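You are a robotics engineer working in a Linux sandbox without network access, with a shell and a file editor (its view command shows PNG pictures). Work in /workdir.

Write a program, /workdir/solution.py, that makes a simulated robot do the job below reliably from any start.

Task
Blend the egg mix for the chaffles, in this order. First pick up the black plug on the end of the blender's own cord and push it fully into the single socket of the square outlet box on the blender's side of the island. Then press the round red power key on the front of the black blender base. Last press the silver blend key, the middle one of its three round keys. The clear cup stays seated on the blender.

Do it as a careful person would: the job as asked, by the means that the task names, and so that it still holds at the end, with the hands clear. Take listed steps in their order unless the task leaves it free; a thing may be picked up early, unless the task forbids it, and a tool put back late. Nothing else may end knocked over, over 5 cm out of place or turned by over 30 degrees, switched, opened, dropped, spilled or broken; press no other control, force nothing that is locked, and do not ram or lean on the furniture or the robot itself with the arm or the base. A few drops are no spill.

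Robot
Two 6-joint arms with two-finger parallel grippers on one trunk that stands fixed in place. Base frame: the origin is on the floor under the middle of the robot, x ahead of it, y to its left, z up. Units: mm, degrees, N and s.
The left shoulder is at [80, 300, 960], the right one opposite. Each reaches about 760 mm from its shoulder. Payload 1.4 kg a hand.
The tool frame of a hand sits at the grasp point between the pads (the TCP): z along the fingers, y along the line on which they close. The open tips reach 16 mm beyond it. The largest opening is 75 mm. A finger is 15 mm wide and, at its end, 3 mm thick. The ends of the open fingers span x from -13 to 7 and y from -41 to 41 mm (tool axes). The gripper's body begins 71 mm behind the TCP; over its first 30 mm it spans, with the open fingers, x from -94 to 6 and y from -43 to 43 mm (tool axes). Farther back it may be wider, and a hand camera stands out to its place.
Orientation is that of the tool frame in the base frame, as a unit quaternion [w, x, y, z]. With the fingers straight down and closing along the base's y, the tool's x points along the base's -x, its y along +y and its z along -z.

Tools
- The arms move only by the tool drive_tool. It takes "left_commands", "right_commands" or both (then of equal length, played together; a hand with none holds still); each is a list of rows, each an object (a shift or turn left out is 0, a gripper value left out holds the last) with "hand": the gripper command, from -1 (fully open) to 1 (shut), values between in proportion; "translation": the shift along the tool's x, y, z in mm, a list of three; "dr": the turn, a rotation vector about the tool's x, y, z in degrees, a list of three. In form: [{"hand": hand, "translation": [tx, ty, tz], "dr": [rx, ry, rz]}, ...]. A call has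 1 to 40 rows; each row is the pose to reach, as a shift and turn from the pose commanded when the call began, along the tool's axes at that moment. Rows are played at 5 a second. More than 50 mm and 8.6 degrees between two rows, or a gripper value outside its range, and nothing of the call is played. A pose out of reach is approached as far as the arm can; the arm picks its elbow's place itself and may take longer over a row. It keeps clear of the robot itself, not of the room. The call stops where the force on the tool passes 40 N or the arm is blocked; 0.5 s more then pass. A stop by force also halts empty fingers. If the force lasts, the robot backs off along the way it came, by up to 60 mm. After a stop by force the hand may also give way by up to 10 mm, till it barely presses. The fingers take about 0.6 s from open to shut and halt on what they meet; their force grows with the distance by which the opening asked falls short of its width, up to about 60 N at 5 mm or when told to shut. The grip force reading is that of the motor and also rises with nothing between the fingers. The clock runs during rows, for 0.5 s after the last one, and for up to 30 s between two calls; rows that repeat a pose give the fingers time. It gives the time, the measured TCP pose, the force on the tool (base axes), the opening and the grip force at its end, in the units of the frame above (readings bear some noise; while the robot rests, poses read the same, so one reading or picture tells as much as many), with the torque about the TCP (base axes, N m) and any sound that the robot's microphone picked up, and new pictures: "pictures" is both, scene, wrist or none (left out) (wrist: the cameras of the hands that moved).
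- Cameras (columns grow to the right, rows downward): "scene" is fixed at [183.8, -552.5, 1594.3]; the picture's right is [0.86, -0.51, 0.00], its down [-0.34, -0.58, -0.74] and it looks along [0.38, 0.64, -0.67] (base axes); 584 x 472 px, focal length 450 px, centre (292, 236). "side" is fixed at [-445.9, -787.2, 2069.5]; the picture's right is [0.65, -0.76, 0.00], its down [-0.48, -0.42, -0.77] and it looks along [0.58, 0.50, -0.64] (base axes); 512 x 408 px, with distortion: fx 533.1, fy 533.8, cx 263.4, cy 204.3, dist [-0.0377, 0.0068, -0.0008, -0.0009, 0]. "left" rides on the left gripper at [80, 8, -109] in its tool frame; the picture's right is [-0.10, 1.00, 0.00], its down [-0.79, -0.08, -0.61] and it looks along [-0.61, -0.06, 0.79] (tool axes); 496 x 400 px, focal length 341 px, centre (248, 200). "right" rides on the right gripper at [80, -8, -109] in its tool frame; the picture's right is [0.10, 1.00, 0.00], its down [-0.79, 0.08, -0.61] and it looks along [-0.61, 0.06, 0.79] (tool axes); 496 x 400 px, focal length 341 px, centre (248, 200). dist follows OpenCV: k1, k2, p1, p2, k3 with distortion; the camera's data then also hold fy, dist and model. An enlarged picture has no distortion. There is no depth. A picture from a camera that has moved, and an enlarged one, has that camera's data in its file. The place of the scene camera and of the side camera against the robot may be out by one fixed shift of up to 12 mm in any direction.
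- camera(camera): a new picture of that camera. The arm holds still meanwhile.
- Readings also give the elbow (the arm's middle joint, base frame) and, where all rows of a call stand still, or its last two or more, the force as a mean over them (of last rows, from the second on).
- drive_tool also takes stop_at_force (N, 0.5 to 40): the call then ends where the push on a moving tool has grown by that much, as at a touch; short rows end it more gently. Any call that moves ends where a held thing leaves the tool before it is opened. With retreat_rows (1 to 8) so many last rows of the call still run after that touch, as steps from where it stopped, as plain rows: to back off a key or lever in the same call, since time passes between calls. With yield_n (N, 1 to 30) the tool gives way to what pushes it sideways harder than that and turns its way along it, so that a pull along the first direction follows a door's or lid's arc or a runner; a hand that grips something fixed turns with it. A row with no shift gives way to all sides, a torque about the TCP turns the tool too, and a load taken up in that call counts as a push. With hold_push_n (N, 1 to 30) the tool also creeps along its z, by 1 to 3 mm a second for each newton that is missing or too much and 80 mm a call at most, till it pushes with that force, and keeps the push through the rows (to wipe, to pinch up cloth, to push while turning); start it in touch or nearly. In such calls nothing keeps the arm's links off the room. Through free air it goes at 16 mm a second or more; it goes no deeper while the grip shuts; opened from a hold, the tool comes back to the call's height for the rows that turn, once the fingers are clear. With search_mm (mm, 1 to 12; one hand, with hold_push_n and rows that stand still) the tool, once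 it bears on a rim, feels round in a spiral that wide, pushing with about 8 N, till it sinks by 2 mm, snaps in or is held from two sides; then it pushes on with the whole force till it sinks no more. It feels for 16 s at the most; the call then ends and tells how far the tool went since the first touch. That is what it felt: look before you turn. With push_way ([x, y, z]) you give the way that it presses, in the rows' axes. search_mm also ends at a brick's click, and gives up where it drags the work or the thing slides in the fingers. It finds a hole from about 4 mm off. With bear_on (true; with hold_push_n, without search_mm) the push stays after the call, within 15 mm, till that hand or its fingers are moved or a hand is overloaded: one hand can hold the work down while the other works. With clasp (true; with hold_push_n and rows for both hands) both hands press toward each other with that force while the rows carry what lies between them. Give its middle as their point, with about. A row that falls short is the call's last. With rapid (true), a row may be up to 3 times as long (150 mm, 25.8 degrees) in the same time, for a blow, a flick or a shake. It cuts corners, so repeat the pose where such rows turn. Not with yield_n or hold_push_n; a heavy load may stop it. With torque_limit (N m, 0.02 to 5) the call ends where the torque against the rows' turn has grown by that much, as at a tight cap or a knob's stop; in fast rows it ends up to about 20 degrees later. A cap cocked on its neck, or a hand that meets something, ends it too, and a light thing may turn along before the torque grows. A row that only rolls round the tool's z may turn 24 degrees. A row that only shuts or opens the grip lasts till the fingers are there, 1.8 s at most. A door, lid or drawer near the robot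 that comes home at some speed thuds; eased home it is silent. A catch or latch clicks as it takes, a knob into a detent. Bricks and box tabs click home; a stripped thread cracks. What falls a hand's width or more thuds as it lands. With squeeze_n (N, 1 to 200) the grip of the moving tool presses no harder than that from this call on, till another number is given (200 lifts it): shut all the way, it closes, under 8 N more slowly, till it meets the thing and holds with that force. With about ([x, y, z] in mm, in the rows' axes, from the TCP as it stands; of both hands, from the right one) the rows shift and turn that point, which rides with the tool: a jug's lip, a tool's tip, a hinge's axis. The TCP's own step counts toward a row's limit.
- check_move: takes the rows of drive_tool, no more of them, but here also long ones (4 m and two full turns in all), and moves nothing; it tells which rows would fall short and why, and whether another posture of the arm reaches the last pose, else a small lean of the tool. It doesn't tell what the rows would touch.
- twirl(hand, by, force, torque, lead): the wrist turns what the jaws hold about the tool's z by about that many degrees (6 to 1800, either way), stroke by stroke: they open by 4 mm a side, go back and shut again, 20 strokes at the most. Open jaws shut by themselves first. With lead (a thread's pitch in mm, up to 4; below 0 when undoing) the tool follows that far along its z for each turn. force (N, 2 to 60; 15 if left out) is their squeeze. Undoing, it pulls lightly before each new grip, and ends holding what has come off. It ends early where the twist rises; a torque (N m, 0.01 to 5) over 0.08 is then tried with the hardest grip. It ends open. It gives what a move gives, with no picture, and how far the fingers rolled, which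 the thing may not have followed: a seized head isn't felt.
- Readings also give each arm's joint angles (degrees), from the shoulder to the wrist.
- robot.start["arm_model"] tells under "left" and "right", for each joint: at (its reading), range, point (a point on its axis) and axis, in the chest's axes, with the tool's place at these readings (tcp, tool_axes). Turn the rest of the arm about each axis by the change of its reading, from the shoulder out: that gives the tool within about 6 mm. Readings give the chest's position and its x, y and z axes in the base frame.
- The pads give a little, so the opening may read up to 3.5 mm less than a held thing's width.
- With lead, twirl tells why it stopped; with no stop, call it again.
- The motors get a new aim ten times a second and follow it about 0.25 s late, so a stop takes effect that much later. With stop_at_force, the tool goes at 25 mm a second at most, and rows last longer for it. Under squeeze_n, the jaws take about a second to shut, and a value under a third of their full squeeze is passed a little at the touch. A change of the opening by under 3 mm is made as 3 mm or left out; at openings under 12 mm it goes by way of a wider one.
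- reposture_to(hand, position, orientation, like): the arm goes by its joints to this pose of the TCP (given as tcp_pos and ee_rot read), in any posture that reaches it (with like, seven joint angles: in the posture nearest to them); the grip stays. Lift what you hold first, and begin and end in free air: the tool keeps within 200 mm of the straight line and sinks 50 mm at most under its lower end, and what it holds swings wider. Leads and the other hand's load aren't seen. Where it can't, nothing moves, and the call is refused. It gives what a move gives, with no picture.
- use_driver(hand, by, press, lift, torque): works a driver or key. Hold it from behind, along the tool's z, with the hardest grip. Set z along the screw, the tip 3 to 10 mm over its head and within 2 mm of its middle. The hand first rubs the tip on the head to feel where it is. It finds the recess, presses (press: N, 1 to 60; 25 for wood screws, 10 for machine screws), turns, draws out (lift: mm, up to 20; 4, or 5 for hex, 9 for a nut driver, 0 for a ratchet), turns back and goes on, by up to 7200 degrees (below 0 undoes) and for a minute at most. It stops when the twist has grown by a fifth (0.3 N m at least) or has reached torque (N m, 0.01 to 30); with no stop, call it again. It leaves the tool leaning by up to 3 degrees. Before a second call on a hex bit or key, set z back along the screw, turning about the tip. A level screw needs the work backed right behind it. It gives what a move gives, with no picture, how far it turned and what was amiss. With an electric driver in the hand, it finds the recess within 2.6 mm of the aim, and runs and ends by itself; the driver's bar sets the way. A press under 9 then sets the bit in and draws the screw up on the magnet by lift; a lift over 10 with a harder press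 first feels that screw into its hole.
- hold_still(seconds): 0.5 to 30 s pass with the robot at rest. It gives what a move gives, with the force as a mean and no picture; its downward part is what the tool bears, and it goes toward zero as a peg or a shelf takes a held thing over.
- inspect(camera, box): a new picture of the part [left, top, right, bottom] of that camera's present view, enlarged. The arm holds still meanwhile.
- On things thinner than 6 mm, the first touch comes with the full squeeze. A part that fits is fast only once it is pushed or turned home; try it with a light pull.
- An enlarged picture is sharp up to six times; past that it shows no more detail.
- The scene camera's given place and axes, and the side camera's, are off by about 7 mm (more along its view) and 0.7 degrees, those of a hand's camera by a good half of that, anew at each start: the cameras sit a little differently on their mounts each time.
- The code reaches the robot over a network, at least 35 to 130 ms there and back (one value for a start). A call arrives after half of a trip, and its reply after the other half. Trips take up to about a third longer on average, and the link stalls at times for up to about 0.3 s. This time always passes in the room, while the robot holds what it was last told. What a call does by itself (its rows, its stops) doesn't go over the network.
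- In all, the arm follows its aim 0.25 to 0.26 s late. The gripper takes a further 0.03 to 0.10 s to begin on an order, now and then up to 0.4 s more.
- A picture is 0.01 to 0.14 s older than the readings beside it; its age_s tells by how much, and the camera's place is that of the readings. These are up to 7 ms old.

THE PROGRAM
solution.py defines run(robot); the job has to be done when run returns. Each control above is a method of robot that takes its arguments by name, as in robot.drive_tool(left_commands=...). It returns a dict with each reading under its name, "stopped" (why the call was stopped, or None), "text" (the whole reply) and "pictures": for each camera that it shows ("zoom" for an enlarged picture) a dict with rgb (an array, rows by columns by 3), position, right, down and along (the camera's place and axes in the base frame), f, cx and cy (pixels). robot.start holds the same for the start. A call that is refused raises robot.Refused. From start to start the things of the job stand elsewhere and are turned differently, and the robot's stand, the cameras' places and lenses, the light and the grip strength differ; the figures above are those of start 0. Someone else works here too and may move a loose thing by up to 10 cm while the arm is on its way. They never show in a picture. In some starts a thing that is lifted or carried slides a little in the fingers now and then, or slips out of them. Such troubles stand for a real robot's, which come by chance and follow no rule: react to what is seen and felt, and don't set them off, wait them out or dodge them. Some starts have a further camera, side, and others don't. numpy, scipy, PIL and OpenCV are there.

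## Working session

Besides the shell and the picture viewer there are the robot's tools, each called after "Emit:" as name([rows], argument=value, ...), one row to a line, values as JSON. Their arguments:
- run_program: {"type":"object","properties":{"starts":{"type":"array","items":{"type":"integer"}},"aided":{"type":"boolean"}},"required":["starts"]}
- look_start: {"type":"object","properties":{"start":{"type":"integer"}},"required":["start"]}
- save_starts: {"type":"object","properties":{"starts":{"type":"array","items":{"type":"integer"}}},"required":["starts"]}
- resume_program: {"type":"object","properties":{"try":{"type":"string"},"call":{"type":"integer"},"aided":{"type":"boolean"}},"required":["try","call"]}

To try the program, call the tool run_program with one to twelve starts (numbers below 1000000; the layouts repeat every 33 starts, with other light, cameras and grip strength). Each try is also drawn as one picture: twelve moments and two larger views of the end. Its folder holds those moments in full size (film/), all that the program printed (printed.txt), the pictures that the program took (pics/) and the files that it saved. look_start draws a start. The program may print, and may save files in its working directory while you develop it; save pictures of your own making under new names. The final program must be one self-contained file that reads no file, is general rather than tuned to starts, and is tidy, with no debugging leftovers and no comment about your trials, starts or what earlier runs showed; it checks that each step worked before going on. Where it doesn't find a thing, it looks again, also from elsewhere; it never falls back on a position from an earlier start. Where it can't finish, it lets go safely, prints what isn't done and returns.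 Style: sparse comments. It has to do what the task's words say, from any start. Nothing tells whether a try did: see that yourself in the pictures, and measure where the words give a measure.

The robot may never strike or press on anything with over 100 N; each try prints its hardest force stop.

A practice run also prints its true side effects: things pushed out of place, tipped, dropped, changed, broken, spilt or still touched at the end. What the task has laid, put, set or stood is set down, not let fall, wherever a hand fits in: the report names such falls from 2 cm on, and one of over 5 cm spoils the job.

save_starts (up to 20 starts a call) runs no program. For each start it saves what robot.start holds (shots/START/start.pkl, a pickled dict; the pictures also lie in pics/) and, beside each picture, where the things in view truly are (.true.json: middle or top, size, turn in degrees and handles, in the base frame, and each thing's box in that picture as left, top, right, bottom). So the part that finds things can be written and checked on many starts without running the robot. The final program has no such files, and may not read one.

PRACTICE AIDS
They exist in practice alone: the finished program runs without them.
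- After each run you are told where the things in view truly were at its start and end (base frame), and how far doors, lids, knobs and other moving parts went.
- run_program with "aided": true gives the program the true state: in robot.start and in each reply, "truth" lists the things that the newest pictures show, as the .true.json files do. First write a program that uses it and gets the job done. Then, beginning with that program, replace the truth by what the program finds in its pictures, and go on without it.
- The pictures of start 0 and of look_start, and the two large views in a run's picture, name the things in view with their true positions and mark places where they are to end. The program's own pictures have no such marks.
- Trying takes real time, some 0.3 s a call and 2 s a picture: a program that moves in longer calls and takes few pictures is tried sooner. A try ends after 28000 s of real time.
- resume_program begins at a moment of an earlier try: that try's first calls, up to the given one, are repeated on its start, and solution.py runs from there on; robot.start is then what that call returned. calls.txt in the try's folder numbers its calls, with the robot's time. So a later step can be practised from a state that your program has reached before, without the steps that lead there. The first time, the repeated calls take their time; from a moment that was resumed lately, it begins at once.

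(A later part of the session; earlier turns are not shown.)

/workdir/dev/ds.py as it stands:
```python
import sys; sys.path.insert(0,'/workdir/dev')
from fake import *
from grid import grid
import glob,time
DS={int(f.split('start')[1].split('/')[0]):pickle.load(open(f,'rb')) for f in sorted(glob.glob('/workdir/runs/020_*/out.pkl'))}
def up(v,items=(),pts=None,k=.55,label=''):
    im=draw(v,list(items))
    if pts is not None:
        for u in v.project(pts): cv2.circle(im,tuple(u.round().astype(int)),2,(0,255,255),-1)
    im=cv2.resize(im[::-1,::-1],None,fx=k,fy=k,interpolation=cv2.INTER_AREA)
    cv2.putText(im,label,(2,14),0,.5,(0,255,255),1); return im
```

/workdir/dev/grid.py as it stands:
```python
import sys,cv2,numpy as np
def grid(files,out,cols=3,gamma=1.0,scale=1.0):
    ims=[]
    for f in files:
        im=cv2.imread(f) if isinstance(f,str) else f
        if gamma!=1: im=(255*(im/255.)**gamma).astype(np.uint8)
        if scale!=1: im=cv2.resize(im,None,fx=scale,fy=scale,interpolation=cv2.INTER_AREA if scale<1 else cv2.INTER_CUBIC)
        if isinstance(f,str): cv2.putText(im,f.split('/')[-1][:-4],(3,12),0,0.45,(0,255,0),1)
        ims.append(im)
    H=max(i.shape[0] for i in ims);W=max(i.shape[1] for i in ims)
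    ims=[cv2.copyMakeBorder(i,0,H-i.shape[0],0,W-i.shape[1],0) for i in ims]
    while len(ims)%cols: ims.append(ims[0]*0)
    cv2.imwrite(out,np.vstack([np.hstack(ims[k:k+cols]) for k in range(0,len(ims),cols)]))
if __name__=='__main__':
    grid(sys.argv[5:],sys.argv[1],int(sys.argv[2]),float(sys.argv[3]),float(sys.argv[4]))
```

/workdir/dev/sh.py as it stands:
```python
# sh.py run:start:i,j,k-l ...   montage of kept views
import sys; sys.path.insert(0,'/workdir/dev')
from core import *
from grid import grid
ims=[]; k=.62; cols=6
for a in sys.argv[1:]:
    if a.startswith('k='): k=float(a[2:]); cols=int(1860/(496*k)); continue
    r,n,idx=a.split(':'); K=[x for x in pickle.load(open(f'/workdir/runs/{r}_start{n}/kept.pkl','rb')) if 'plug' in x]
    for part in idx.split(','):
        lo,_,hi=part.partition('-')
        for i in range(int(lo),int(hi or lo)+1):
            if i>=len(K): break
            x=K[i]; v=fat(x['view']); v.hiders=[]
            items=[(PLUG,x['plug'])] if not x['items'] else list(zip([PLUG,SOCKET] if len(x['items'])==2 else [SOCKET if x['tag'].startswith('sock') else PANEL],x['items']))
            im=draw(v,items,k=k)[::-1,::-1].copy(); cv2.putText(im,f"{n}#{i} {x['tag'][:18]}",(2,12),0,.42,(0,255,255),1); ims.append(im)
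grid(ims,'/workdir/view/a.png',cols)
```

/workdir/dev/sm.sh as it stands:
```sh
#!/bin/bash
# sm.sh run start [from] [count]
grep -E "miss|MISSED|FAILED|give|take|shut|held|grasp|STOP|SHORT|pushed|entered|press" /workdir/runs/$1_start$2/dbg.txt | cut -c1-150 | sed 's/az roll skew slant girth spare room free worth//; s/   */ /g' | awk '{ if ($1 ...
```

View /workdir/view/a.png

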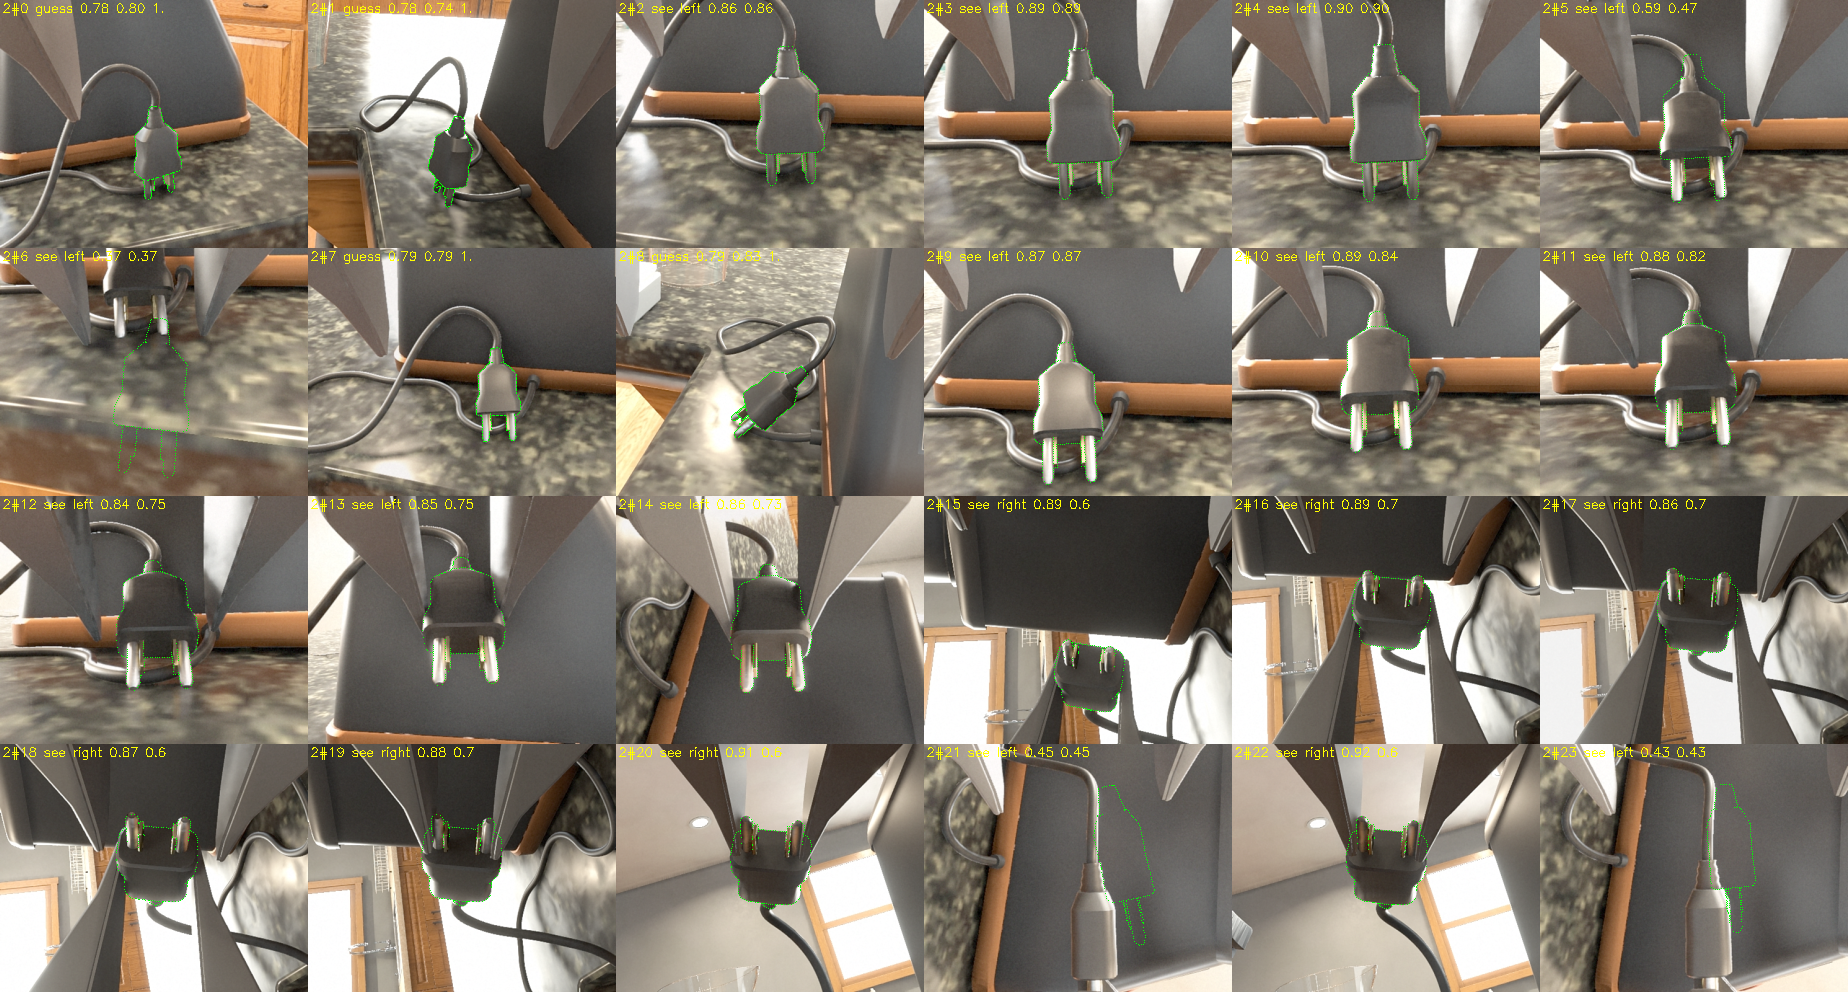

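```bash
cd /workdir; dev/sm.sh 025 13 1 200 | cut -c1-170
```

```text
 grasp az -10 tilt 62 roll 15 at 19 skew 15 slant 56 girth 20 spare 54 room 5 free 3 sight 1.0 worth -8 twist 104
 grasp az -14 tilt 58 roll 15 at 19 skew 15 slant 55 girth 20 spare 47 room 15 free 3 sight 1.0 worth -10 twist 100
[18.81. 82.6] 
 grasp az -14 tilt 58 roll 15 at 19 skew 14 slant 54 girth 20 spare 48 room 15 free 2 sight 1.0 worth -8 twist 100
[-0.25. 39.8] [-2.4.3 20.7] [-8.37.3 15.8] 
SHORT left [41.3 -8.9 8.2 -0.9 5.6 2.5] [18.8 61.7 23.1 51.1 88.3 0.2] [-22. 39. -6.] [ 15. 16. -100. -100. -100.] {}
SHORT left [ 48.3 -14.3 17. -0.1 2.6 1.1] [18.5 62.9 22.6 54.1 88. 1.7] [-22. 38. -6.] [ 11. 14. -100. -100. -100.] {}
SHORT left [ 52.5 -15.9 20.3 0.4 0.9 0.2] [18.3 63.7 20.9 56.3 87.7 2.9] [-22. 38. -6.] [ 11. 13. 15. -100. -100. -100.] {}
[-54.53.2 23.7] 
SHORT left [ 55.1 -15.5 20.9 -0.2 1.8 0.9] [17.7 65.5 18.5 57.6 87.4 6.8] [-22. 37. -12.] [ 9. 12. 15. -100. -100. -100.] {}
SHORT left [ 58.1 -19.1 27.7 0. 0.3 -0.1] [17.5 64.4 21.2 56.9 87.3 7.9] [-22. 37. -11.] [ 7. 10. 12. 15. -100. -100. -100.] {}
SHORT left [ 54.7 -17.9 19.1 0.6 1.8 -0.3] [17.5 63.8 21.1 56. 87.4 8.1] [-22. 37. -11.] [ 8. 10. 13. 15. -100. -100. -100.] {}
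[-59.5-5.1 25.4] 
SHORT left [ 79.5 -22.9 33.3 -0. 2.9 -0.4] [16.2 67.1 16. 63.4 83.3 9.1] [-31. 32. -22.] [ 9. 11. 13. 15. -100. -100. -100. -100.] {}
SHORT left [ 91.3 -28.5 35.2 0.2 -0.2 -0.6] [15.7 65.1 19.5 64.9 82.1 9.3] [-31. 31. -22.] [ 5. 7. 10. 12. 15. -100. -100. -100. -10
SHORT left [ 89.3 -26.9 35.8 0.4 0.2 -0.5] [15.8 65.1 19.8 64.1 82.2 9.3] [-31. 31. -22.] [ 7. 8. 10. 12. 14. 16. -100. -100. -10
MISSED the plug gives way before the fingers
 grasp az -10 tilt 58 roll 15 at 19 skew 16 slant 56 girth 20 spare 39 room 14 free 0 sight 1.0 worth -12 twist 109
 grasp az -10 tilt 58 roll 15 at 19 skew 17 slant 56 girth 20 spare 38 room 15 free 2 sight 1.0 worth -13 twist 107
[15.6-2. 85.2] 
 grasp az -10 tilt 58 roll 15 at 19 skew 17 slant 55 girth 20 spare 38 room 15 free 1 sight 1.0 worth -14 twist 107
[3.6 2.1 48.2][0.8 4.9 18.7][-8.95.5 6.7] 
SHORT left [21. -5.4 10. -4.1 3.6 1.6] [18.8 65.1 20.8 44.8 89.6 0.1] [-22. 47. -7.] [ 14. -100. -100.] {}
SHORT left [ 42.9 -12. 20.2 -5.6 5.7 2.4] [18.2 66.8 17.6 47.7 88. 1.6] [-26. 45. -14.] [-100. -100. -100.] {}
SHORT left [23.7 -8. 15.1 -0.6 0.8 -0. ] [17.9 66.4 19. 47.5 87.5 3. ] [-22. 47. -6.] [ 10. -100. -100.] {}
[-33.32.4 18. ]
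SHORT left [ 73. -18.7 26. -3.3 5.8 0. ] [15.8 65.3 20.2 50.2 80.5 7.1] [-35. 42. -25.] [-100. -100. -100. -100. -100.] {}
STOP left stopped in row 3 (left hand): the force on the tool passed its limit at 40 N (the readings are from after the stop); the commanded pose is n
SHORT left [ 55.4 -13.5 18.1 -0.5 1.9 -0.1] [15. 64.6 22.5 50.6 78.1 8.8] [-34. 42. -24.] [ 12. 14. 16. -100. -100. -100.] {'stops so far
[-52.33.3 24.5] 
SHORT left [119.4 -32.3 43. -0.3 4.6 -1.6] [13.2 67.8 16.6 70.4 74.3 8.2] [-55. 27. -46.] [ 9. 11. 13. 15. -100. -100. -100. -100.] {'
SHORT left [133.1 -39.1 47.9 -1.2 1. -1.4] [12.9 66.1 20.3 72.4 74.1 7.7] [-56. 27. -46.] [ 4. 6. 7. 9. 11. 12. 14. 16. -10
SHORT left [131.2 -39.4 46.9 -1.1 1.5 -1.3] [12.9 66.6 19.2 72.6 74.1 7.7] [-56. 27. -46.] [ 6. 7. 8. 10. 11. 12. 14. 15. 1
MISSED the plug gives way before the fingers
SHORT left [-1.3 1.6 23.5 0.2 -1.3 -0.4] [15.4 32.5 50.3 59.3 81.8 -8.4] [-28. 40. -1.] [ 6. 12. 16. 20. 20.] {'stops so far': '1, the hardest at 
 grasp az -2 tilt 58 roll -30 at 19 skew 17 slant 106 girth 20 spare 30 room 6 free 12 sight 0.7 worth -2 twist 116
SHORT left [-3.8 2.2 32.5 -0.7 -2. 0.4] [ 22.4 38.8 65.8 18.8 107.6 40.1] [ -2. 60. -30.] [-100. -100. -100. -100. 6. 11. 16. 18. 2
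 grasp az -10 tilt 58 roll -30 at 19 skew 15 slant 104 girth 20 spare 25 room 7 free 12 sight 0.7 worth -3 twist 111
[3.2 0.4 82.9]
 grasp az -10 tilt 58 roll -30 at 19 skew 14 slant 105 girth 20 spare 29 room 7 free 11 sight 0.7 worth 0 twist 112
[5.3 6.6 34.1]
SHORT left [ 2.3 3.3 -24. 1.2 2.6 -0.4] [18.1 52.5 51.3 17. 97.3 34.3] [-10. 57. -29.] [36. 33. 33.] {'stops so far': '1, the hardest at 40
[2.5 2.4 16.1]
SHORT left [ 1. 2.5 -24.3 1.3 2.8 -0.6] [16.4 60.4 37.7 24.2 91.3 31.1] [-15. 55. -30.] [26. 16. 16.] {'stops so far': '1, the hardest at 40
SHORT left [ 0.5 1.5 -24.8 1.1 2.7 -0.6] [16.4 60.9 36.4 25.4 91.3 30.8] [-15. 54. -30.] [16. 16.] {'stops so far': '1, the hardest at 40 N'}
[1.6 -1.4 19.
SHORT left [ 36.5 -10.5 -33.5 5. 12.2 1.6] [16.9 66.9 19.8 43.3 92.8 32.6] [ -9. 37. -26.] [ 14. 12. -100. -100. -100.] {'stops so far': '1,
SHORT left [ 45.4 -14.9 5.4 2.2 6.2 0.5] [17.3 68.6 17.1 48. 94.8 33.7] [ -9. 40. -27.] [ 8. 13. -100. -100. -100.] {'stops so far': '1,
SHORT left [ 51.6 -17. 6.2 1.5 5. 0. ] [17.4 66.7 20.2 48.3 95.3 33.8] [ -9. 40. -27.] [ 6. 10. 14. -100. -100. -100.] {'stops so far
[-28.4-14.6 18.4] 
SHORT left [29.4 -7.9 7.6 -3.7 -3.7 1.2] [16.7 69.3 15.3 50.8 95.8 41.5] [-10. 49. -40.] [ 0. 4. -100. -100. -100.] {'stops so far': '1, the h
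SHORT left [27.6 -8.1 9.5 -1.8 -4. 0.2] [16.4 71.2 11.6 52.4 95.1 43.2] [-10. 49. -40.] [ -0. 4. -100. -100. -100.] {'stops so far': '1, the h
SHORT left [28. -7.1 11. -1.3 -4.4 0.1] [16.4 68.7 17.2 49.6 94.8 43.7] [-10. 49. -40.] [ -0. 4. -100. -100. -100.] {'stops so far': '1, the h
[-21.4-17.9 19.2] 
SHORT left [35.5 -7.6 5.9 1.5 7.6 -0.6] [14.9 69.3 16.2 50.2 89.7 44.9] [-16. 36. -46.] [ 7. 12. -100. -100. -100.] {'stops so far': '1, the h
STOP left stopped in row 4 (left hand): the arm was blocked (hand on something outside); the commanded pose is now the measured one
SHORT left [ 43.9 -10.8 -14.8 2.5 7.4 0.1] [14.5 64.2 21.7 49.9 88.5 44.8] [-16. 36. -46.] [ 8. 13. -100. -100. -100.] {'stops so far': '2,
MISSED the plug gives way before the fingers
SHORT left [ 7.2 -1.5 32.4 -0.3 -1.7 -0.2] [14.2 42.1 57.3 38. 88.3 44.8] [-17. 44. -46.] [16. 21. 26. 29. 32. 32.] {'stops so far': '2, the hardest
 grasp az -26 tilt 54 roll 0 at 19 skew 3 slant 54 girth 20 spare 31 room 25 free -6 sight 1.0 worth -14 twist 104
 grasp az -26 tilt 54 roll 0 at 19 skew 3 slant 53 girth 20 spare 29 room 28 free -6 sight 1.0 worth -14 twist 104
[8.9 2.6 84.4]
SHORT left [ -4.2 -3. -33.3 0.8 4.3 0.3] [17.9 42.9 57.8 22.6 83.2 -4.5] [-27. 53. -1.] [42. 42. 42.] {'stops so far': '2, the hardest at 40
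 grasp az -26 tilt 54 roll 0 at 19 skew 7 slant 54 girth 20 spare 30 room 31 free -5 sight 1.0 worth -16 twist 102
[-26.86. 15.2] [0.8 -0. 13.7]
SHORT left [24.7 -8.3 28.4 4.7 -0.9 0.3] [21. 60.2 25.8 48.4 92.6 -7.3] [-12. 45. 17.] [ 29. 23. -100. -100.] {'stops so far': '2, the hardest
SHORT left [ 22.6 -10. 11.1 2.4 1.2 0.2] [21.8 63.1 19.6 53.2 95.3 -8.3] [-12. 43. 17.] [ 14. -100. -100.] {'stops so far': '2, the hardest
SHORT left [ 47.5 -20.7 22.3 3.6 2.1 0.4] [22. 65.3 14.9 56.3 96.1 -8.7] [-9. 41. 20.] [-100. -100. -100.] {'stops so far': '2, the hardest at
[-15.66. -12.8] 
SHORT left [ 7. -4.9 35.5 0.8 -1.8 3.1] [22.8 65. 14.4 56.8 99.7 -8.4] [-5. 46. 20.] [-100. -100. -100.] {'stops so far': '2, the hardest at 40 N'
MISSED the plug went out of sight
 grasp az -30 tilt 54 roll -15 at 19 skew 3 slant 51 girth 20 spare 19 room 8 free -2 sight 1.0 worth -16 twist 114
 grasp az -26 tilt 58 roll -15 at 19 skew 0 slant 57 girth 20 spare 29 room 12 free -6 sight 1.0 worth -19 twist 113
[14.-6.4 94.7] 
SHORT left [ -2.5 -7.5 -28.3 1. 4.6 -0.5] [19.7 44.6 59.4 15.6 84.9 11.9] [-27. 56. -16.] [39. 39. 39.] {'stops so far': '2, the hardest at 40
SHORT left [ -6.3 -7.9 -32.1 1.1 5.5 -0.9] [19.7 45.1 59.5 15.7 85.1 11.9] [-27. 54. -16.] [40. 40.] {'stops so far': '2, the hardest at 40 N'}
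 grasp az -38 tilt 62 roll -30 at 19 skew 5 slant 54 girth 20 spare 18 room 3 free -1 sight 1.0 worth -32 twist 115
[-5.0.2 48.2] 
SHORT left [ 3.2 -8.2 21.6 -2. -2.7 -1.5] [15.2 58.7 42.1 19.6 70.6 19.9] [-39. 65. -31.] [24. 24.] {'stops so far': '2, the hardest at 40 N'}
SHORT left [ 2.5 -8.7 30.8 -1.9 -3.8 -1.7] [15.3 58.7 42.5 18.5 70.3 19.9] [-39. 66. -30.] [25. 25.] {'stops so far': '2, the hardest at 40 N'}
MISSED the plug went out of sight
MISSED the plug cannot be gripped where it lies
MISSED the plug cannot be gripped where it lies
FAILED the plug is not in the socket: the plug cannot be gripped where it lies
```

```bash
cd /workdir; grep -E "#[0-9]+ " runs/025_start13/dbg.txt | cut -c1-190 | head -24; cd dev; python sh.py k=.62 025:13:0-23
```

```text
14s #0 guess 0.74 0.80 1.37 x8 at [668.3  74.2 949.6] yaw 152 tilt 4 | true [669.  80. 947.] -31.0 1
14s #1 guess 0.74 0.79 1.37 x8 at [676.7  86.5 946.8] yaw 150 tilt 1 | true [669.  80. 947.] -31.0 1
31s #2 see left 0.88 0.79 off [ 0.1  2.2  2.7 -0.   2.7 -3.8] at [669.1  76.4 952.4] yaw 148 tilt 1 | true [669.  80. 947.] -31.0 1
34s #3 see left 0.86 0.81 off [ 0.2  3.3  0.5  0.1 -0.5  0.4] at [669.1  79.6 948.1] yaw 149 tilt 1 | true [669.  80. 947.] -31.0 1
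35s #4 see left 0.86 0.80 off [ 3.9  1.1  0.9 -3.2 11.  -0.8] at [675.7  81.6 948.3] yaw 147 tilt 10 | true [675.  81. 948.] -31.0 10
39s #5 see left 0.86 0.86 off [13.8 -3.6  2.1 -4.2 13.5  7.3] at [692.6  79.5 949.4] yaw 153 tilt 24 | true [695.  80. 948.] -23.0 22
44s #6 see left 0.91 0.91 off [ 3.9 -0.2 -1.2 -2.9  2.   4.2] at [696.8  80.3 947.9] yaw 156 tilt 27 | true [697.  82. 947.] -22.0 27
49s #7 see left 0.87 0.76 off [ 3.6 -0.2 -0.8 -2.6  7.9 -0.3] at [702.1  80.7 946. ] yaw 153 tilt 35 | true [702.  83. 946.] -24.0 35
65s #8 guess 0.75 0.79 1.33 x10 at [681.1  72.3 947. ] yaw 158 tilt 3 | true [684.  77. 947.] -24.0 3
65s #9 guess 0.75 0.79 1.33 x10 at [689.5  80.2 948.4] yaw 155 tilt 2 | true [684.  77. 947.] -24.0 3
78s #10 see left 0.86 0.84 off [ 1.3  1.7  1.4 -0.6  0.4 -2.1] at [682.6  74.1 948.4] yaw 155 tilt 4 | true [684.  77. 947.] -24.0 3
80s #11 see left 0.86 0.82 off [ 2.1  2.4 -0.6 -0.4 -0.7 -0. ] at [684.4  76.6 946.9] yaw 155 tilt 4 | true [684.  77. 947.] -24.0 3
83s #12 see left 0.85 0.83 off [ 4.   1.6  0.8 -4.9  7.8 -1.3] at [690.4  79.4 948.1] yaw 154 tilt 13 | true [689.  79. 948.] -24.0 12
86s #13 see left 0.81 0.81 off [ 8.3 -2.3  1.6 -7.5  8.9  2.7] at [700.7  78.9 948.8] yaw 155 tilt 24 | true [698.  80. 947.] -25.0 28
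90s #14 see left 0.80 0.74 off [ 8.3 -3.3 -1.4 -8.7  9.5  0.4] at [711.1  77.6 945.8] yaw 153 tilt 37 | true [704.  82. 944.] -27.0 41
95s #15 see left 0.86 0.76 off [-5.5  5.2 -0.3  1.9 19.9 -2.5] at [709.4  82.1 942.8] yaw 147 tilt 52 | true [709.  85. 941.] -32.0 52
112s #16 guess 0.70 0.69 1.24 x13 at [708.4  78.  938.7] yaw 150 tilt 52 | true [710.  84. 941.] -31.0 52
112s #17 guess 0.70 0.72 1.24 x13 at [713.5  87.4 942.3] yaw 146 tilt 56 | true [710.  84. 941.] -31.0 52
124s #18 see left 0.85 0.72 off [ 7.1 -0.8  4.6 -2.6  0.8 -3.6] at [716.   76.9 942.9] yaw 145 tilt 54 | true [710.  84. 941.] -31.0 52
128s #19 see left 0.86 0.73 off [-3.6  3.5  0.4  0.7  0.4  0.2] at [712.4  80.4 940.5] yaw 145 tilt 54 | true [710.  84. 941.] -31.0 52
130s #20 see left 0.80 0.67 off [ 0.7  1.7 -0.6  0.1  1.5 -5.2] at [713.7  81.1 939.3] yaw 139 tilt 55 | true [712.  84. 940.] -39.0 56
133s #21 see left 0.63 0.45 off [12.2 -5.7 -5.6  5.6 16.7  4.1] at [727.6  75.6 930.5] yaw 136 tilt 70 | true [721.  86. 938.] -57.0 80
138s #22 see left 0.87 0.74 off [-13.6   7.    3.3  -9.9  -7.6   7.6] at [712.6  85.2 934.5] yaw 141 tilt 67 | true [711.  92. 938.] -34.0 64
143s #23 see left 0.79 0.65 off [ 2.3  1.6 -2.3 -1.3 13.3 -1.5] at [716.   86.6 929.3] yaw 130 tilt 79 | true [715.  94. 936.] -45.0 76
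```

View /workdir/view/a.png

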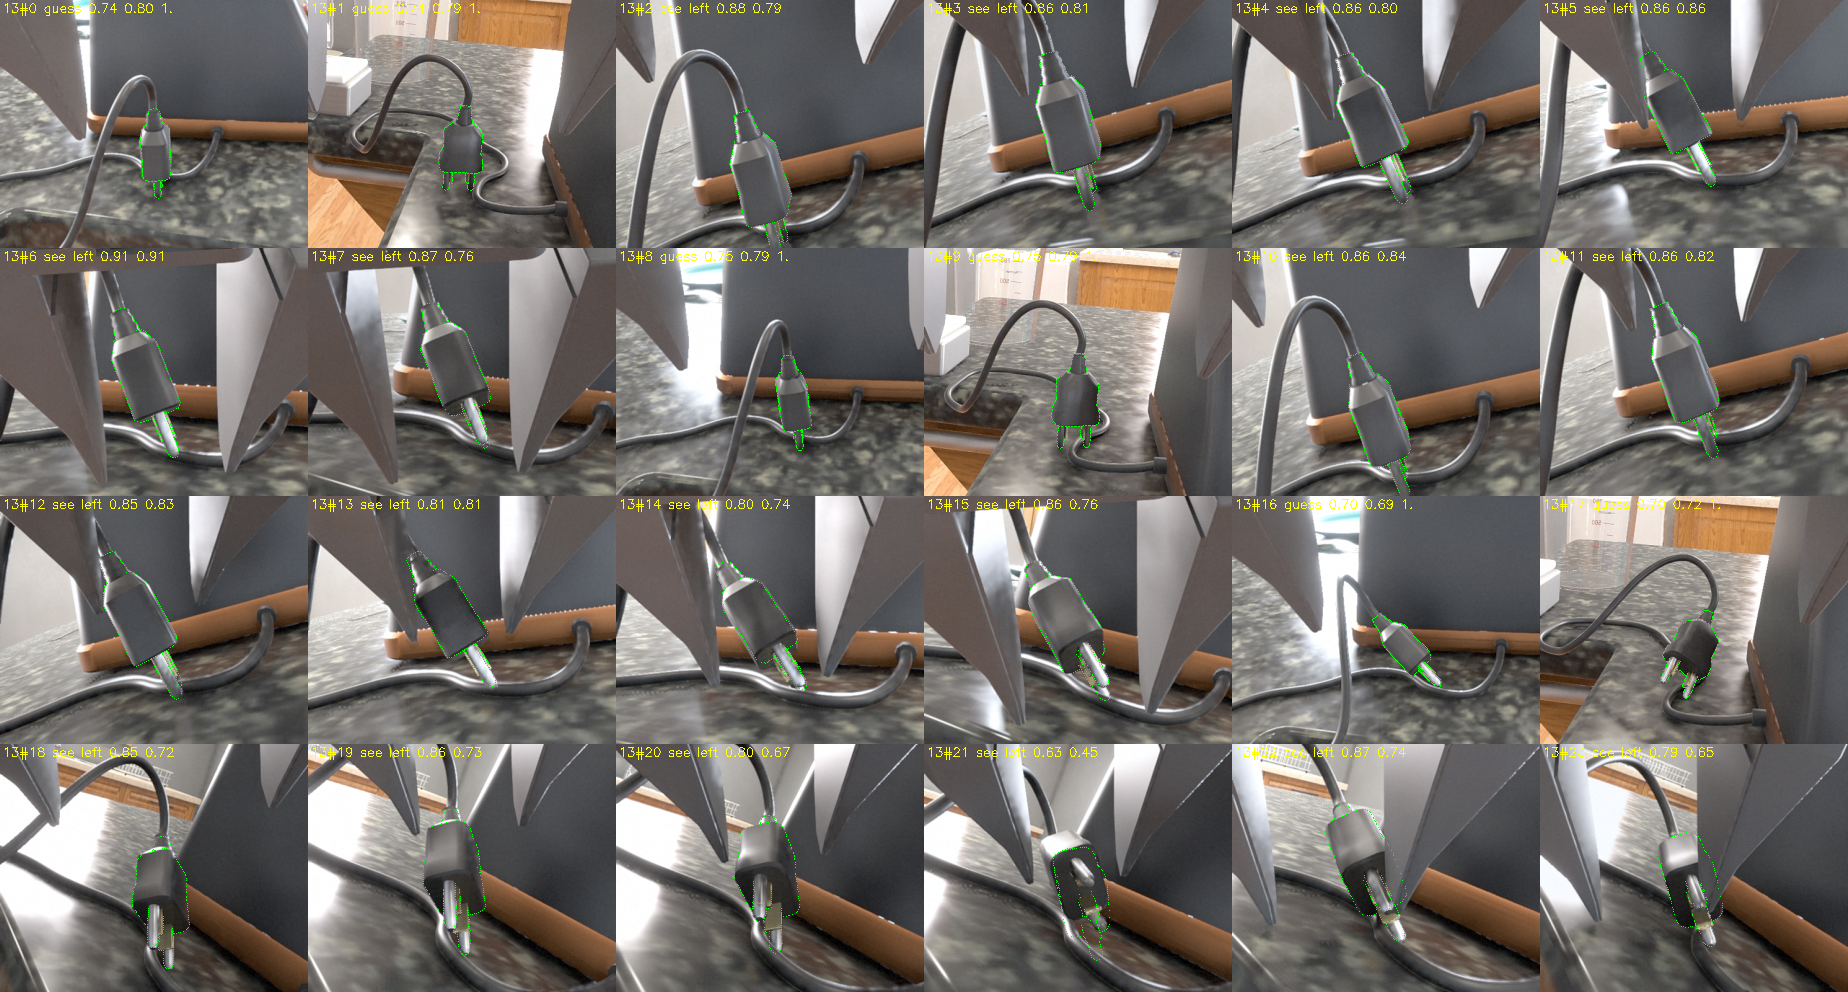

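```bash
cd /workdir; dev/sm.sh 025 20 1 200 | grep -v SHORT | cut -c1-150 | head -64; echo ======; dev/sm.sh 025 0 1 200 | grep -v SHORT| cut -c1-150 | head -40
```

```text
 grasp az 18 tilt 58 roll 0 at 19 skew 16 slant 57 girth 20 spare 29 room 12 free 0 sight 1.0 worth -11 twist 133
 grasp az 22 tilt 58 roll 0 at 19 skew 16 slant 57 girth 20 spare 26 room 17 free 0 sight 1.0 worth -13 twist 136
[21.17.5 92.1] 
 grasp az 26 tilt 62 roll 0 at 19 skew 13 slant 65 girth 20 spare 28 room 5 free 4 sight 1.0 worth -9 twist 145
[-1.60.1 36.9] [0.1 4.8 13.1][-8.34.4 1.7] [-10.65. 1.1] [-11.4.8 2.4] 
MISSED the plug gives way before the fingers
MISSED the plug cannot be gripped where it lies
MISSED the plug cannot be gripped where it lies
MISSED the plug cannot be gripped where it lies
MISSED the plug cannot be gripped where it lies
MISSED the plug cannot be gripped where it lies
MISSED the plug cannot be gripped where it lies
FAILED the plug is not in the socket: the plug cannot be gripped where it lies
======
 grasp az 6 tilt 62 roll 15 at 19 skew 16 slant 57 girth 20 spare 42 room 5 free 2 sight 1.0 worth -11 twist 120
 grasp az 14 tilt 62 roll 15 at 19 skew 16 slant 55 girth 20 spare 34 room 4 free 1 sight 1.0 worth -17 twist 127
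[13.4-9.1 84.2] 
 grasp az 18 tilt 58 roll 15 at 19 skew 15 slant 55 girth 20 spare 31 room 15 free 1 sight 1.0 worth -14 twist 131
[1.6 4.4 42.4][0.8 0.5 16.4]
MISSED the plug went out of sight
 grasp az 10 tilt 42 roll 0 at 19 skew 10 slant -50 girth 20 spare 23 room 6 free 19 sight 0.3 worth -7 twist 153
 grasp az 10 tilt 42 roll 0 at 19 skew 11 slant -52 girth 20 spare 22 room 6 free 20 sight 0.3 worth -8 twist 155
[14.7-5.3 95.2] 
 grasp az 10 tilt 42 roll 0 at 19 skew 11 slant -52 girth 20 spare 22 room 6 free 20 sight 0.3 worth -8 twist 155
[5.2 -0.6 41.3][-3.5-0.5 11.7] [-2.4-1. -0.8] 
70s shut 19.0 | true [558. 20. 929.] -151.0 94
 held [ 1. -0.3 21.2] -33.71 [ 0. -1. -0.] twist 139.81
 give L [-76. 93. 87.] R [70. 85. -0.] cord [ 0.3 0.9 -0.1] hook [ 0.9 -0.3 -0. ] [-169. -59. 124.] 8
 held [ 1.1 -0.4 20.5] -33.69 [ 0. -1. 0.] twist -69.39
MISSED the plug went out of sight
 give L [-76. 85. 92.] R [70. 70. -0.] cord [0.3 0.9 0.1] hook [ 0.9 -0.3 -0. ] [-169. -58. 126.] 8
 held [ 1.1 -0.4 20.4] -33.76 [ 0. -1. -0.] twist -70.01
[-2.6 19.7 102.8][-2.3-0.8 24.1] [1.6 -1.8 7.4][-1.3-0.1 -1.2] 
111s shut 22.2 | true [ 539. -22. 1042.] 143.0 83
 held [ 0.4 0.4 -18.7] 149.6 [-1. 0. 0.] twist -85.31
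 take L [-66. 84. -81.] R [55. 70. 0.] cord [0.6 0.8 0.2] hook [ 0.8 -0.6 -0. ] [-167. -52. 129.] 20
 held [ 0.5 0.5 -17.3] 149.83 [-1. -0. -0.] twist -87.41
[3.4 9.7 91.3][1.1 -0.8 35.7][-0.6-3.5 15.9] [2.6 2.3 -3.6][-4.45.4 -2.2] [0.4 -0.5 0.9]
142s shut 18.9 | true [ 549. -40. 1035.] 144.0 85
 held [-0.1 0.3 20.5] 58.73 [-0. 1. 0.] twist -79.05
168s entered rel [-0.6 -0.6 11.6] yaw 0.3 lean [-1.6 -0.7] | true [-0.7 -0.7 12.5] 136.0 2
pushed 28 5.7
pushed 31 snap 0.32
209s press 6 [-0.0, -0.0, -0.0]
215s press 8 click [-0.0, -0.0, -0.0]
222s press 6 click [-0.0, -0.0, -0.0]
```

```bash
cd /workdir; for s in 15 17; do echo ===== $s; dev/sm.sh 025 $s 1 200 | grep -v SHORT | cut -c1-140 | head -24; done; cd dev; python sh.py k=.62 025:15:0-11 025:17:0-11
```

```text
===== 15
 grasp az -42 tilt 54 roll 0 at 19 skew 15 slant -12 girth 30 spare 52 room 9 free 1 sight 0.4 worth -29 twist 163
 grasp az -38 tilt 54 roll 0 at 19 skew 15 slant -21 girth 30 spare 56 room 6 free 0 sight 0.2 worth -38 twist 164
[9.5 -2.8 72.8]
 grasp az -38 tilt 54 roll 0 at 19 skew 8 slant -11 girth 30 spare 58 room 8 free -1 sight 0.4 worth -33 twist 178
[-10.4-3.9 53.6] 
MISSED the plug went out of sight
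 grasp az -38 tilt 34 roll 0 at 45 skew 8 slant -39 girth 9 spare 18 room 11 free 6 sight 0.2 worth -12 twist -177
 grasp az -38 tilt 34 roll 0 at 45 skew 6 slant -42 girth 9 spare 18 room 11 free 6 sight 0.2 worth -12 twist -173
[13.4-1.5 84. ]
 grasp az -38 tilt 34 roll 0 at 45 skew 6 slant -42 girth 9 spare 18 room 11 free 5 sight 0.2 worth -15 twist -183
[3.7 0.3 41.8][8.9 -0.4 -2.6][-21.4-10.3 14.5] [1.7 -0.6 -6.6][-1.3 -1.9 -15.
MISSED the plug gives way before the fingers
 grasp az -26 tilt 30 roll 0 at 45 skew 6 slant -51 girth 9 spare 15 room 7 free 7 sight 0.3 worth -33 twist 195
 grasp az -26 tilt 30 roll 0 at 45 skew 6 slant -52 girth 9 spare 18 room 7 free 7 sight 0.3 worth -31 twist 196
[15.8-4.7 91. ]
 grasp az -26 tilt 30 roll 0 at 45 skew 5 slant -51 girth 9 spare 19 room 7 free 6 sight 0.3 worth -31 twist 195
[1.6 -2.4 35.2][-6.60.2 23.8] [8.5 0.9 -19.9]
STOP left stopped in row 4 (left hand): the force on the tool passed its limit at 40 N (the readings are from after the stop); the commanded
[-19.2.9 -19.5] 
[8. 0.8 -12.
MISSED the plug gives way before the fingers
STOP left stopped in row 3 (left hand): the force on the tool passed its limit at 40 N (the readings are from after the stop); the commanded
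 grasp az -10 tilt 54 roll 0 at 19 skew 17 slant -12 girth 30 spare 72 room 4 free 3 sight 0.4 worth -31 twist 193
 grasp az -2 tilt 54 roll 0 at 19 skew 15 slant -13 girth 30 spare 63 room 7 free 1 sight 0.4 worth -35 twist 202
===== 17
 grasp az -42 tilt 54 roll 0 at 19 skew 2 slant -12 girth 30 spare 49 room 8 free -7 sight 0.4 worth -11 twist -176
 grasp az -42 tilt 54 roll 0 at 19 skew 3 slant -14 girth 30 spare 53 room 6 free -6 sight 0.4 worth -15 twist -173
[16.6 -10.5 68.3]
 grasp az -42 tilt 54 roll 0 at 19 skew 8 slant -15 girth 30 spare 53 room 6 free -7 sight 0.4 worth -17 twist -167
[5.2 -0.6 47.9][1. -0.1 16.2][-2.1-1.6 11.9] [0.1 8.8 -14.1][4.9 7.3 -10.7]
MISSED the plug gives way before the fingers
 grasp az -22 tilt 54 roll 0 at 19 skew 16 slant -12 girth 30 spare 66 room 2 free 1 sight 0.4 worth -14 twist -167
 grasp az -22 tilt 54 roll 0 at 19 skew 1 slant -13 girth 30 spare 68 room 6 free -6 sight 0.4 worth -13 twist -158
[28.310.7 61.3] 
 grasp az -22 tilt 54 roll 0 at 45 skew 2 slant -27 girth 9 spare 69 room 7 free 2 sight 0.1 worth -18 twist -160
[10.85.9 32.3] [11.56.9 -5.5] [6.79. 2.3] [0.3 1.2 12.6][2.7 -2. 7.1]
MISSED the plug gives way before the fingers
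 grasp az -34 tilt 34 roll 0 at 19 skew 14 slant -55 girth 30 spare 18 room 2 free 2 sight 0.4 worth -12 twist -182
 grasp az -34 tilt 34 roll 0 at 19 skew 14 slant -54 girth 30 spare 21 room 2 free 2 sight 0.4 worth -14 twist -182
[20.8 3.5 100.7]
 grasp az -34 tilt 34 roll 0 at 45 skew 5 slant -39 girth 9 spare 23 room 12 free 3 sight 0.1 worth -18 twist -174
[20.3.4 22.9] [4.5 6.4 24.9][9.4 7. -2.8][8.66. 3.4] [12.2 2.4 -17.1]
MISSED the plug gives way before the fingers
FAILED the plug was not found
```

View /workdir/view/a.png

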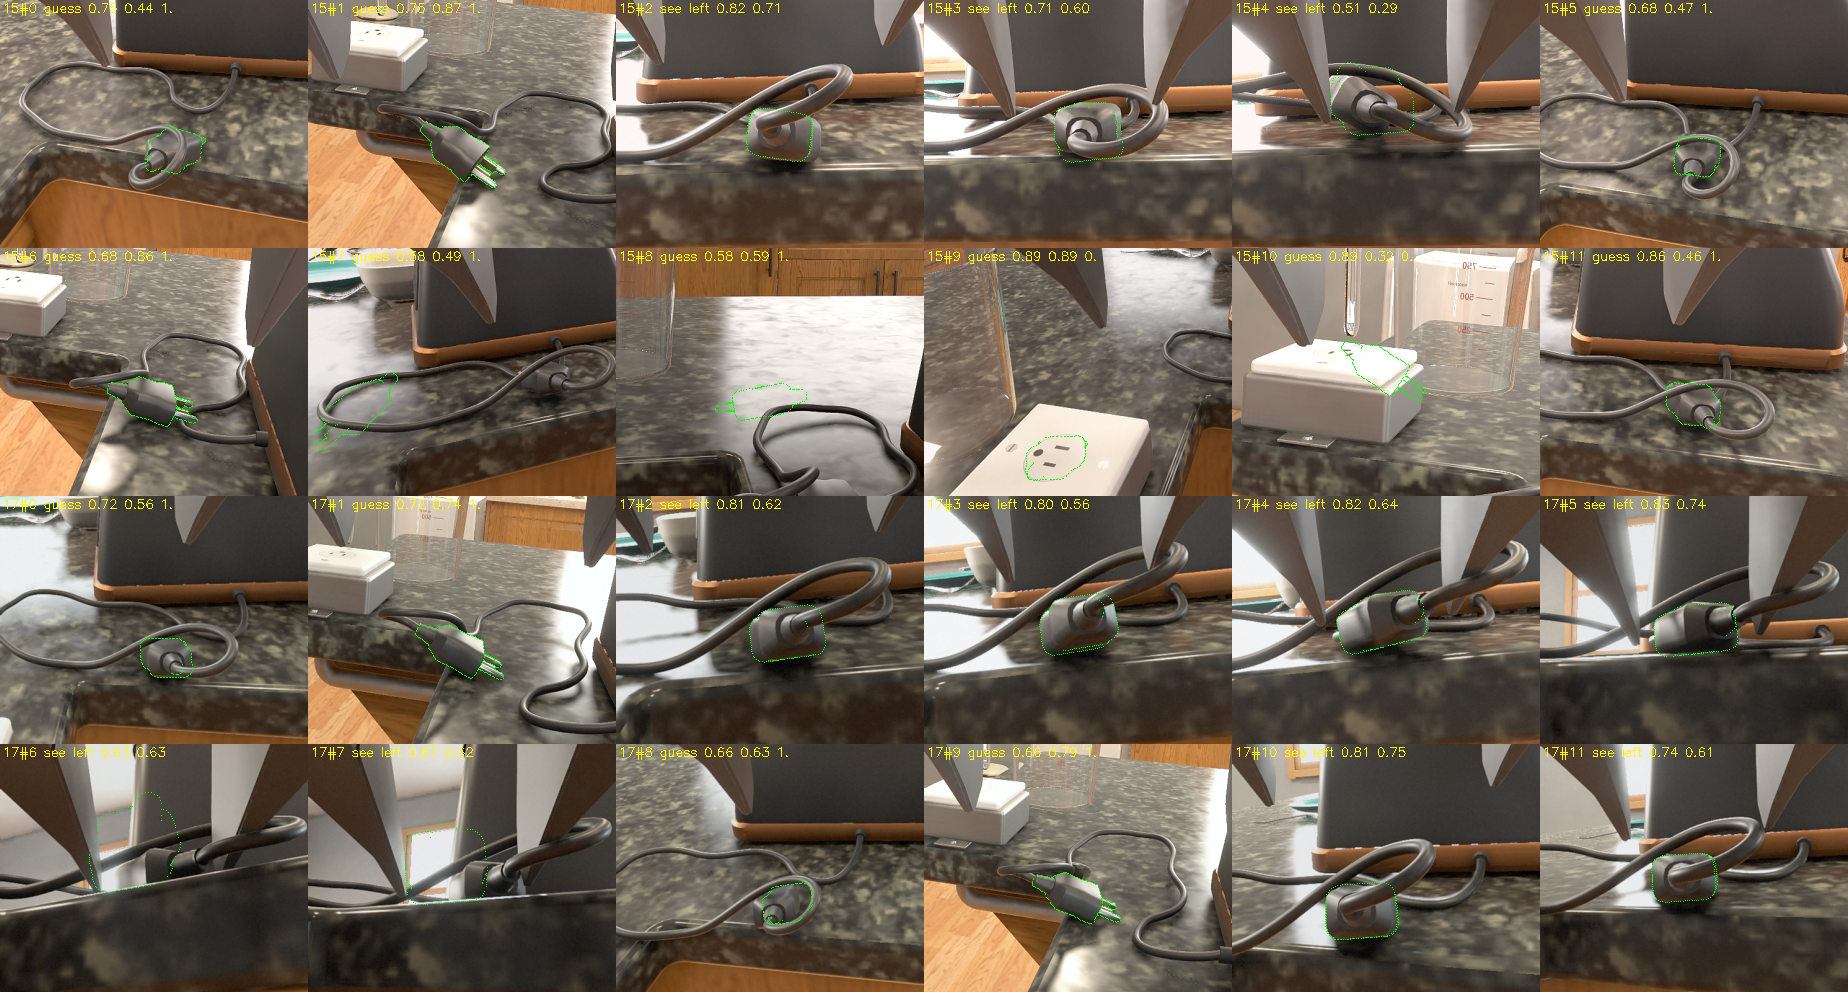

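```bash
cd /workdir; cat dev/t12.py; echo ------; cat dev/t15.py; echo -----; cat dev/core.py | head -120; ls /tmp/*.pkl
```

```text
from ds import *
TR=pickle.load(open('/tmp/tr.pkl','rb'))
def chain(job,held):
    for k in range(3):
        if job.seatable(held,job.spin): print('  SEAT',twist(job.spun(job.seat,job.spin)).round()); return
        P=job.giving(held)
        if not P: print('  NO PLAN'); return
        pl,pins=P[0]; job.spin=job.spun(pl,job.spin)
        print('  give L',desc(pl@inv(held)),'R',desc(pl@pins),'cord',pl[:3,2],'hook',pl[:3,0],apply(inv(job.blender),pl[:3,3]).round(),len(P),'tw',twist(job.spin).round(),'pitch',np.degrees(np.arccos(pins[2,2])).round())
        _,pl,gr=job.taking(*job.meeting_poses(),pins,job.spin); job.spin=job.spun(pl,job.spin); held=inv(gr)
        print('  take L',desc(pl@gr),'R',desc(pl@pins),'cord',pl[:3,2],'hook',pl[:3,0],apply(inv(job.blender),pl[:3,3]).round(),girth(gr),'tw',twist(job.spin).round())
if __name__=='__main__':
  job=fakejob(0)
  for n,e in DS.items():
    if sys.argv[1:] and str(n) not in sys.argv: continue
    job.socket,job.blender=e['socket'],e['blender']
    own,cord,ev=TR[n]; turn=HALF_TURN if cord[4,0]<0 else np.eye(4); sure=np.argmax(np.cumsum(ev-.27))+1
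    plug=own[1]@turn; job.cord=apply(turn,cord[:sure]); plug[2,3]+=WORKTOP-apply(plug,PLUG.corners)[:,2].min()
    wrap=heading(job.cord[min(24,sure-1)]); e0=np.radians(-70*np.sign(wrap)*(abs(wrap)>70)); job.spin=job.spun(plug,np.array([0,0,np.sin(e0),np.cos(e0)]))
    print('==',n,n%33,'hook',heading(plug[:3,0]).round(),'tilt',np.degrees(np.arccos(plug[2,2])).round(),sure); t0=time.time()
    g=job.grasp(plug); t1=time.time(); held=inv(g); across=held[:3,np.argmax(abs(held[1,:2]))]; sq=rot(np.degrees(np.cross(across,Y*np.sign(across[1])))); P=apply(g,PAD); held=placed(sq@held[:3,:3],P,PAD)
    chain(job,held); print('  %.1fs %.1fs'%(t1-t0,time.time()-t1))
------
from ds import *
out={}
for n,e in DS.items():
    T,own,_=pickle.load(open('/tmp/own.pkl','rb'))[n]; vs=[fat(d['wide']) for d in e['views'][:2]]
    cord,ev=trace_cord(vs,own,30); turn=HALF_TURN if cord[4,0]<0 else np.eye(4); sure=np.argmax(np.cumsum(ev-.27))+1
    plug=own[1]@turn; c=apply(turn,cord)
    q=Rotation.from_matrix(plug[:3,:3]).as_quat(); tau=(2*np.degrees(np.arctan2(q[2],q[3]))+135)%360-135
    print(n,n%33,'tau %.0f'%tau,'sure',sure,'wrap',heading(c[[8,12,16,20,24,28]]).round(),'r',norm(c[[8,12,16,20,24,28],:2],axis=1).round(),[round(float(likeness(v,T)),2) for v,T in zip(vs,own)])
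    out[n]=(own,cord,ev)
pickle.dump(out,open('/tmp/tr.pkl','wb'))
-----
import glob as _g, time as _t
_t0=_t.time()
def dbg(*a):
    import numpy as np
    print(*[round(float(x),2) if isinstance(x,(float,np.floating)) else x for x in a],file=DBGF,flush=True)
import sys; DBGF=sys.stdout
for _f in sorted(_g.glob('/workdir/src/*.py')): exec(compile(open(_f).read(),_f,'exec'))
np.set_printoptions(precision=1,suppress=True,linewidth=200)
import json,pickle
def pic(f):
    p=json.load(open(f[:-3]+'json')); p={k:np.array(v) for k,v in p.items()}; p['rgb']=cv2.imread(f)[:,:,::-1].copy(); return p
def draw(v,items,k=1,gamma=.7,crop=None):
    im=(255*(v.rgb[:,:,::-1]/255.)**gamma).astype(np.uint8)
    if k!=1: im=cv2.resize(im,None,fx=k,fy=k,interpolation=cv2.INTER_CUBIC if k>1 else cv2.INTER_AREA)
    im=np.ascontiguousarray(im)
    for (sh,T),c in zip(items,[(0,255,0),(0,0,255),(255,255,0),(255,0,255),(0,255,255)]*9):
        P=apply(T,sh.outline(apply(inv(T),v.eye))[0]); s=v.shows(P) if not any(sh is h[0] for h in v.hiders) else np.ones(len(P),bool)
        for u in (v.project(P[s])+.5)*k-.5: cv2.circle(im,(int(round(u[0])),int(round(u[1]))),0 if k<2 else 1,c,-1)
    if crop:
        sh,T=items[0]; u=(v.project(apply(T,sh.middle))+.5)*k
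        im=cv2.getRectSubPix(im,crop,(float(round(u[0]))+.5,float(round(u[1]))+.5))
    return im
def slim(v): return dict(rgb=v.rgb,f=v.f,cx=v.centre[0]+.5,cy=v.centre[1]+.5,frame=v.frame,hand=v.hiders[0][1] if v.hiders else None)
def fat(p,w=75): return View(p,p['frame'],[(finger_shape(w,1),p['hand']),(PALM,p['hand'])] if p['hand'] is not None else [])
KEPT=[]; SHOTS=[]
def keep(tag,view,**k): KEPT.append(dict(tag=tag,view=slim(view),width=75,truth=dict(ROBOT.truth),**k))
def tr(tag,job,plug=None,view=None,items=None,pts=None):
    T=job.robot.truth; t=T.get('blender plug'); s=''
    if tag=='survey' and t:
        s=f"S {job.socket[:2,3]-T['socket']['centre'][:2]} {heading(job.socket[:3,0]):.1f} K {job.panel[:2,3]-T['blend key']['handles'][0][:2]} {heading(job.panel[:3,0]):.1f}"
    elif tag.startswith(('press','after')) and t: s=str([T[k]['now'] for k in('power key','blend key','pulse key') if k in T])
    elif tag.startswith(('panel','sock')): pass
    else:
        if plug is not None:
            c=apply(plug,Z*14.5); s=f"at {c} yaw {heading(plug[:3,0]):.0f} tilt {np.degrees(np.arccos(plug[2,2])):.0f}"
            if tag.startswith(('both','entered')): s=f"rel {apply(inv(job.socket),plug[:3,3])} yaw {heading(plug[:3,0])-heading(job.socket[:3,0]):.1f} lean {np.degrees(job.socket[:3,:3].T@plug[:3,2])[:2]}"
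        if t:
            c=np.array(t['centre'])
            if tag.startswith(('both','entered')): c=rot(Z*45)@(c-T['socket']['centre']-Z*25.5)
            s+=f" | true {c} {t['yaw']} {t['tilt']}"
    dbg(f'{job.robot.clock:.0f}s',f'#{len(SHOTS)}' if view is not None else '',tag,s)
    if view is not None:
        im=draw(view,items or [(PLUG,plug)],k=.62)
        for u in ([] if pts is None else view.project(pts)*.62): cv2.circle(im,tuple(u.round().astype(int)),1,(0,255,255),-1)
        im=im[::-1,::-1].copy(); cv2.putText(im,f'{len(SHOTS)} {tag[:24]}',(2,12),0,.42,(0,255,255),1); SHOTS.append(im)
        KEPT.append(dict(tag=tag,view=slim(view),plug=plug,items=[T_ for _,T_ in items or []],truth=dict(T),width=(job.left.width,job.right.width)))
def main(robot,body=None):
    global DBGF,ROBOT
    from rec import Rec
    from grid import grid
    DBGF=open('dbg.txt','w'); ROBOT=Rec(robot)
    try: (body or run)(ROBOT)
    finally:
        if SHOTS: grid(SHOTS[:48],'shots.png',6)
        pickle.dump(KEPT,open('kept.pkl','wb'))
        dbg('cpu',_t.process_time(),'real',_t.time()-_t0,'heard',ROBOT.heard)
def desc(T):
    az=heading(T[:3,2]); tilt=np.degrees(np.arccos(-T[2,2])); return np.array([az,tilt,turn_of(pointing(az,tilt).T@T[:3,:3])[2]]).round()
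def resumed(robot,n):
    """a Job for a resumed try of start n"""
    now=robot.start; robot.start=pickle.load(open(f'/workdir/shots/{n}/start.pkl','rb'))
    job=Job(robot)
    for a in (job.left,job.right): a.read(now); a.aim=a.reading
    return job
/tmp/g0_1.0.pkl
/tmp/g1_1.5.pkl
/tmp/guesses.pkl
/tmp/own.pkl
/tmp/tr.pkl
```

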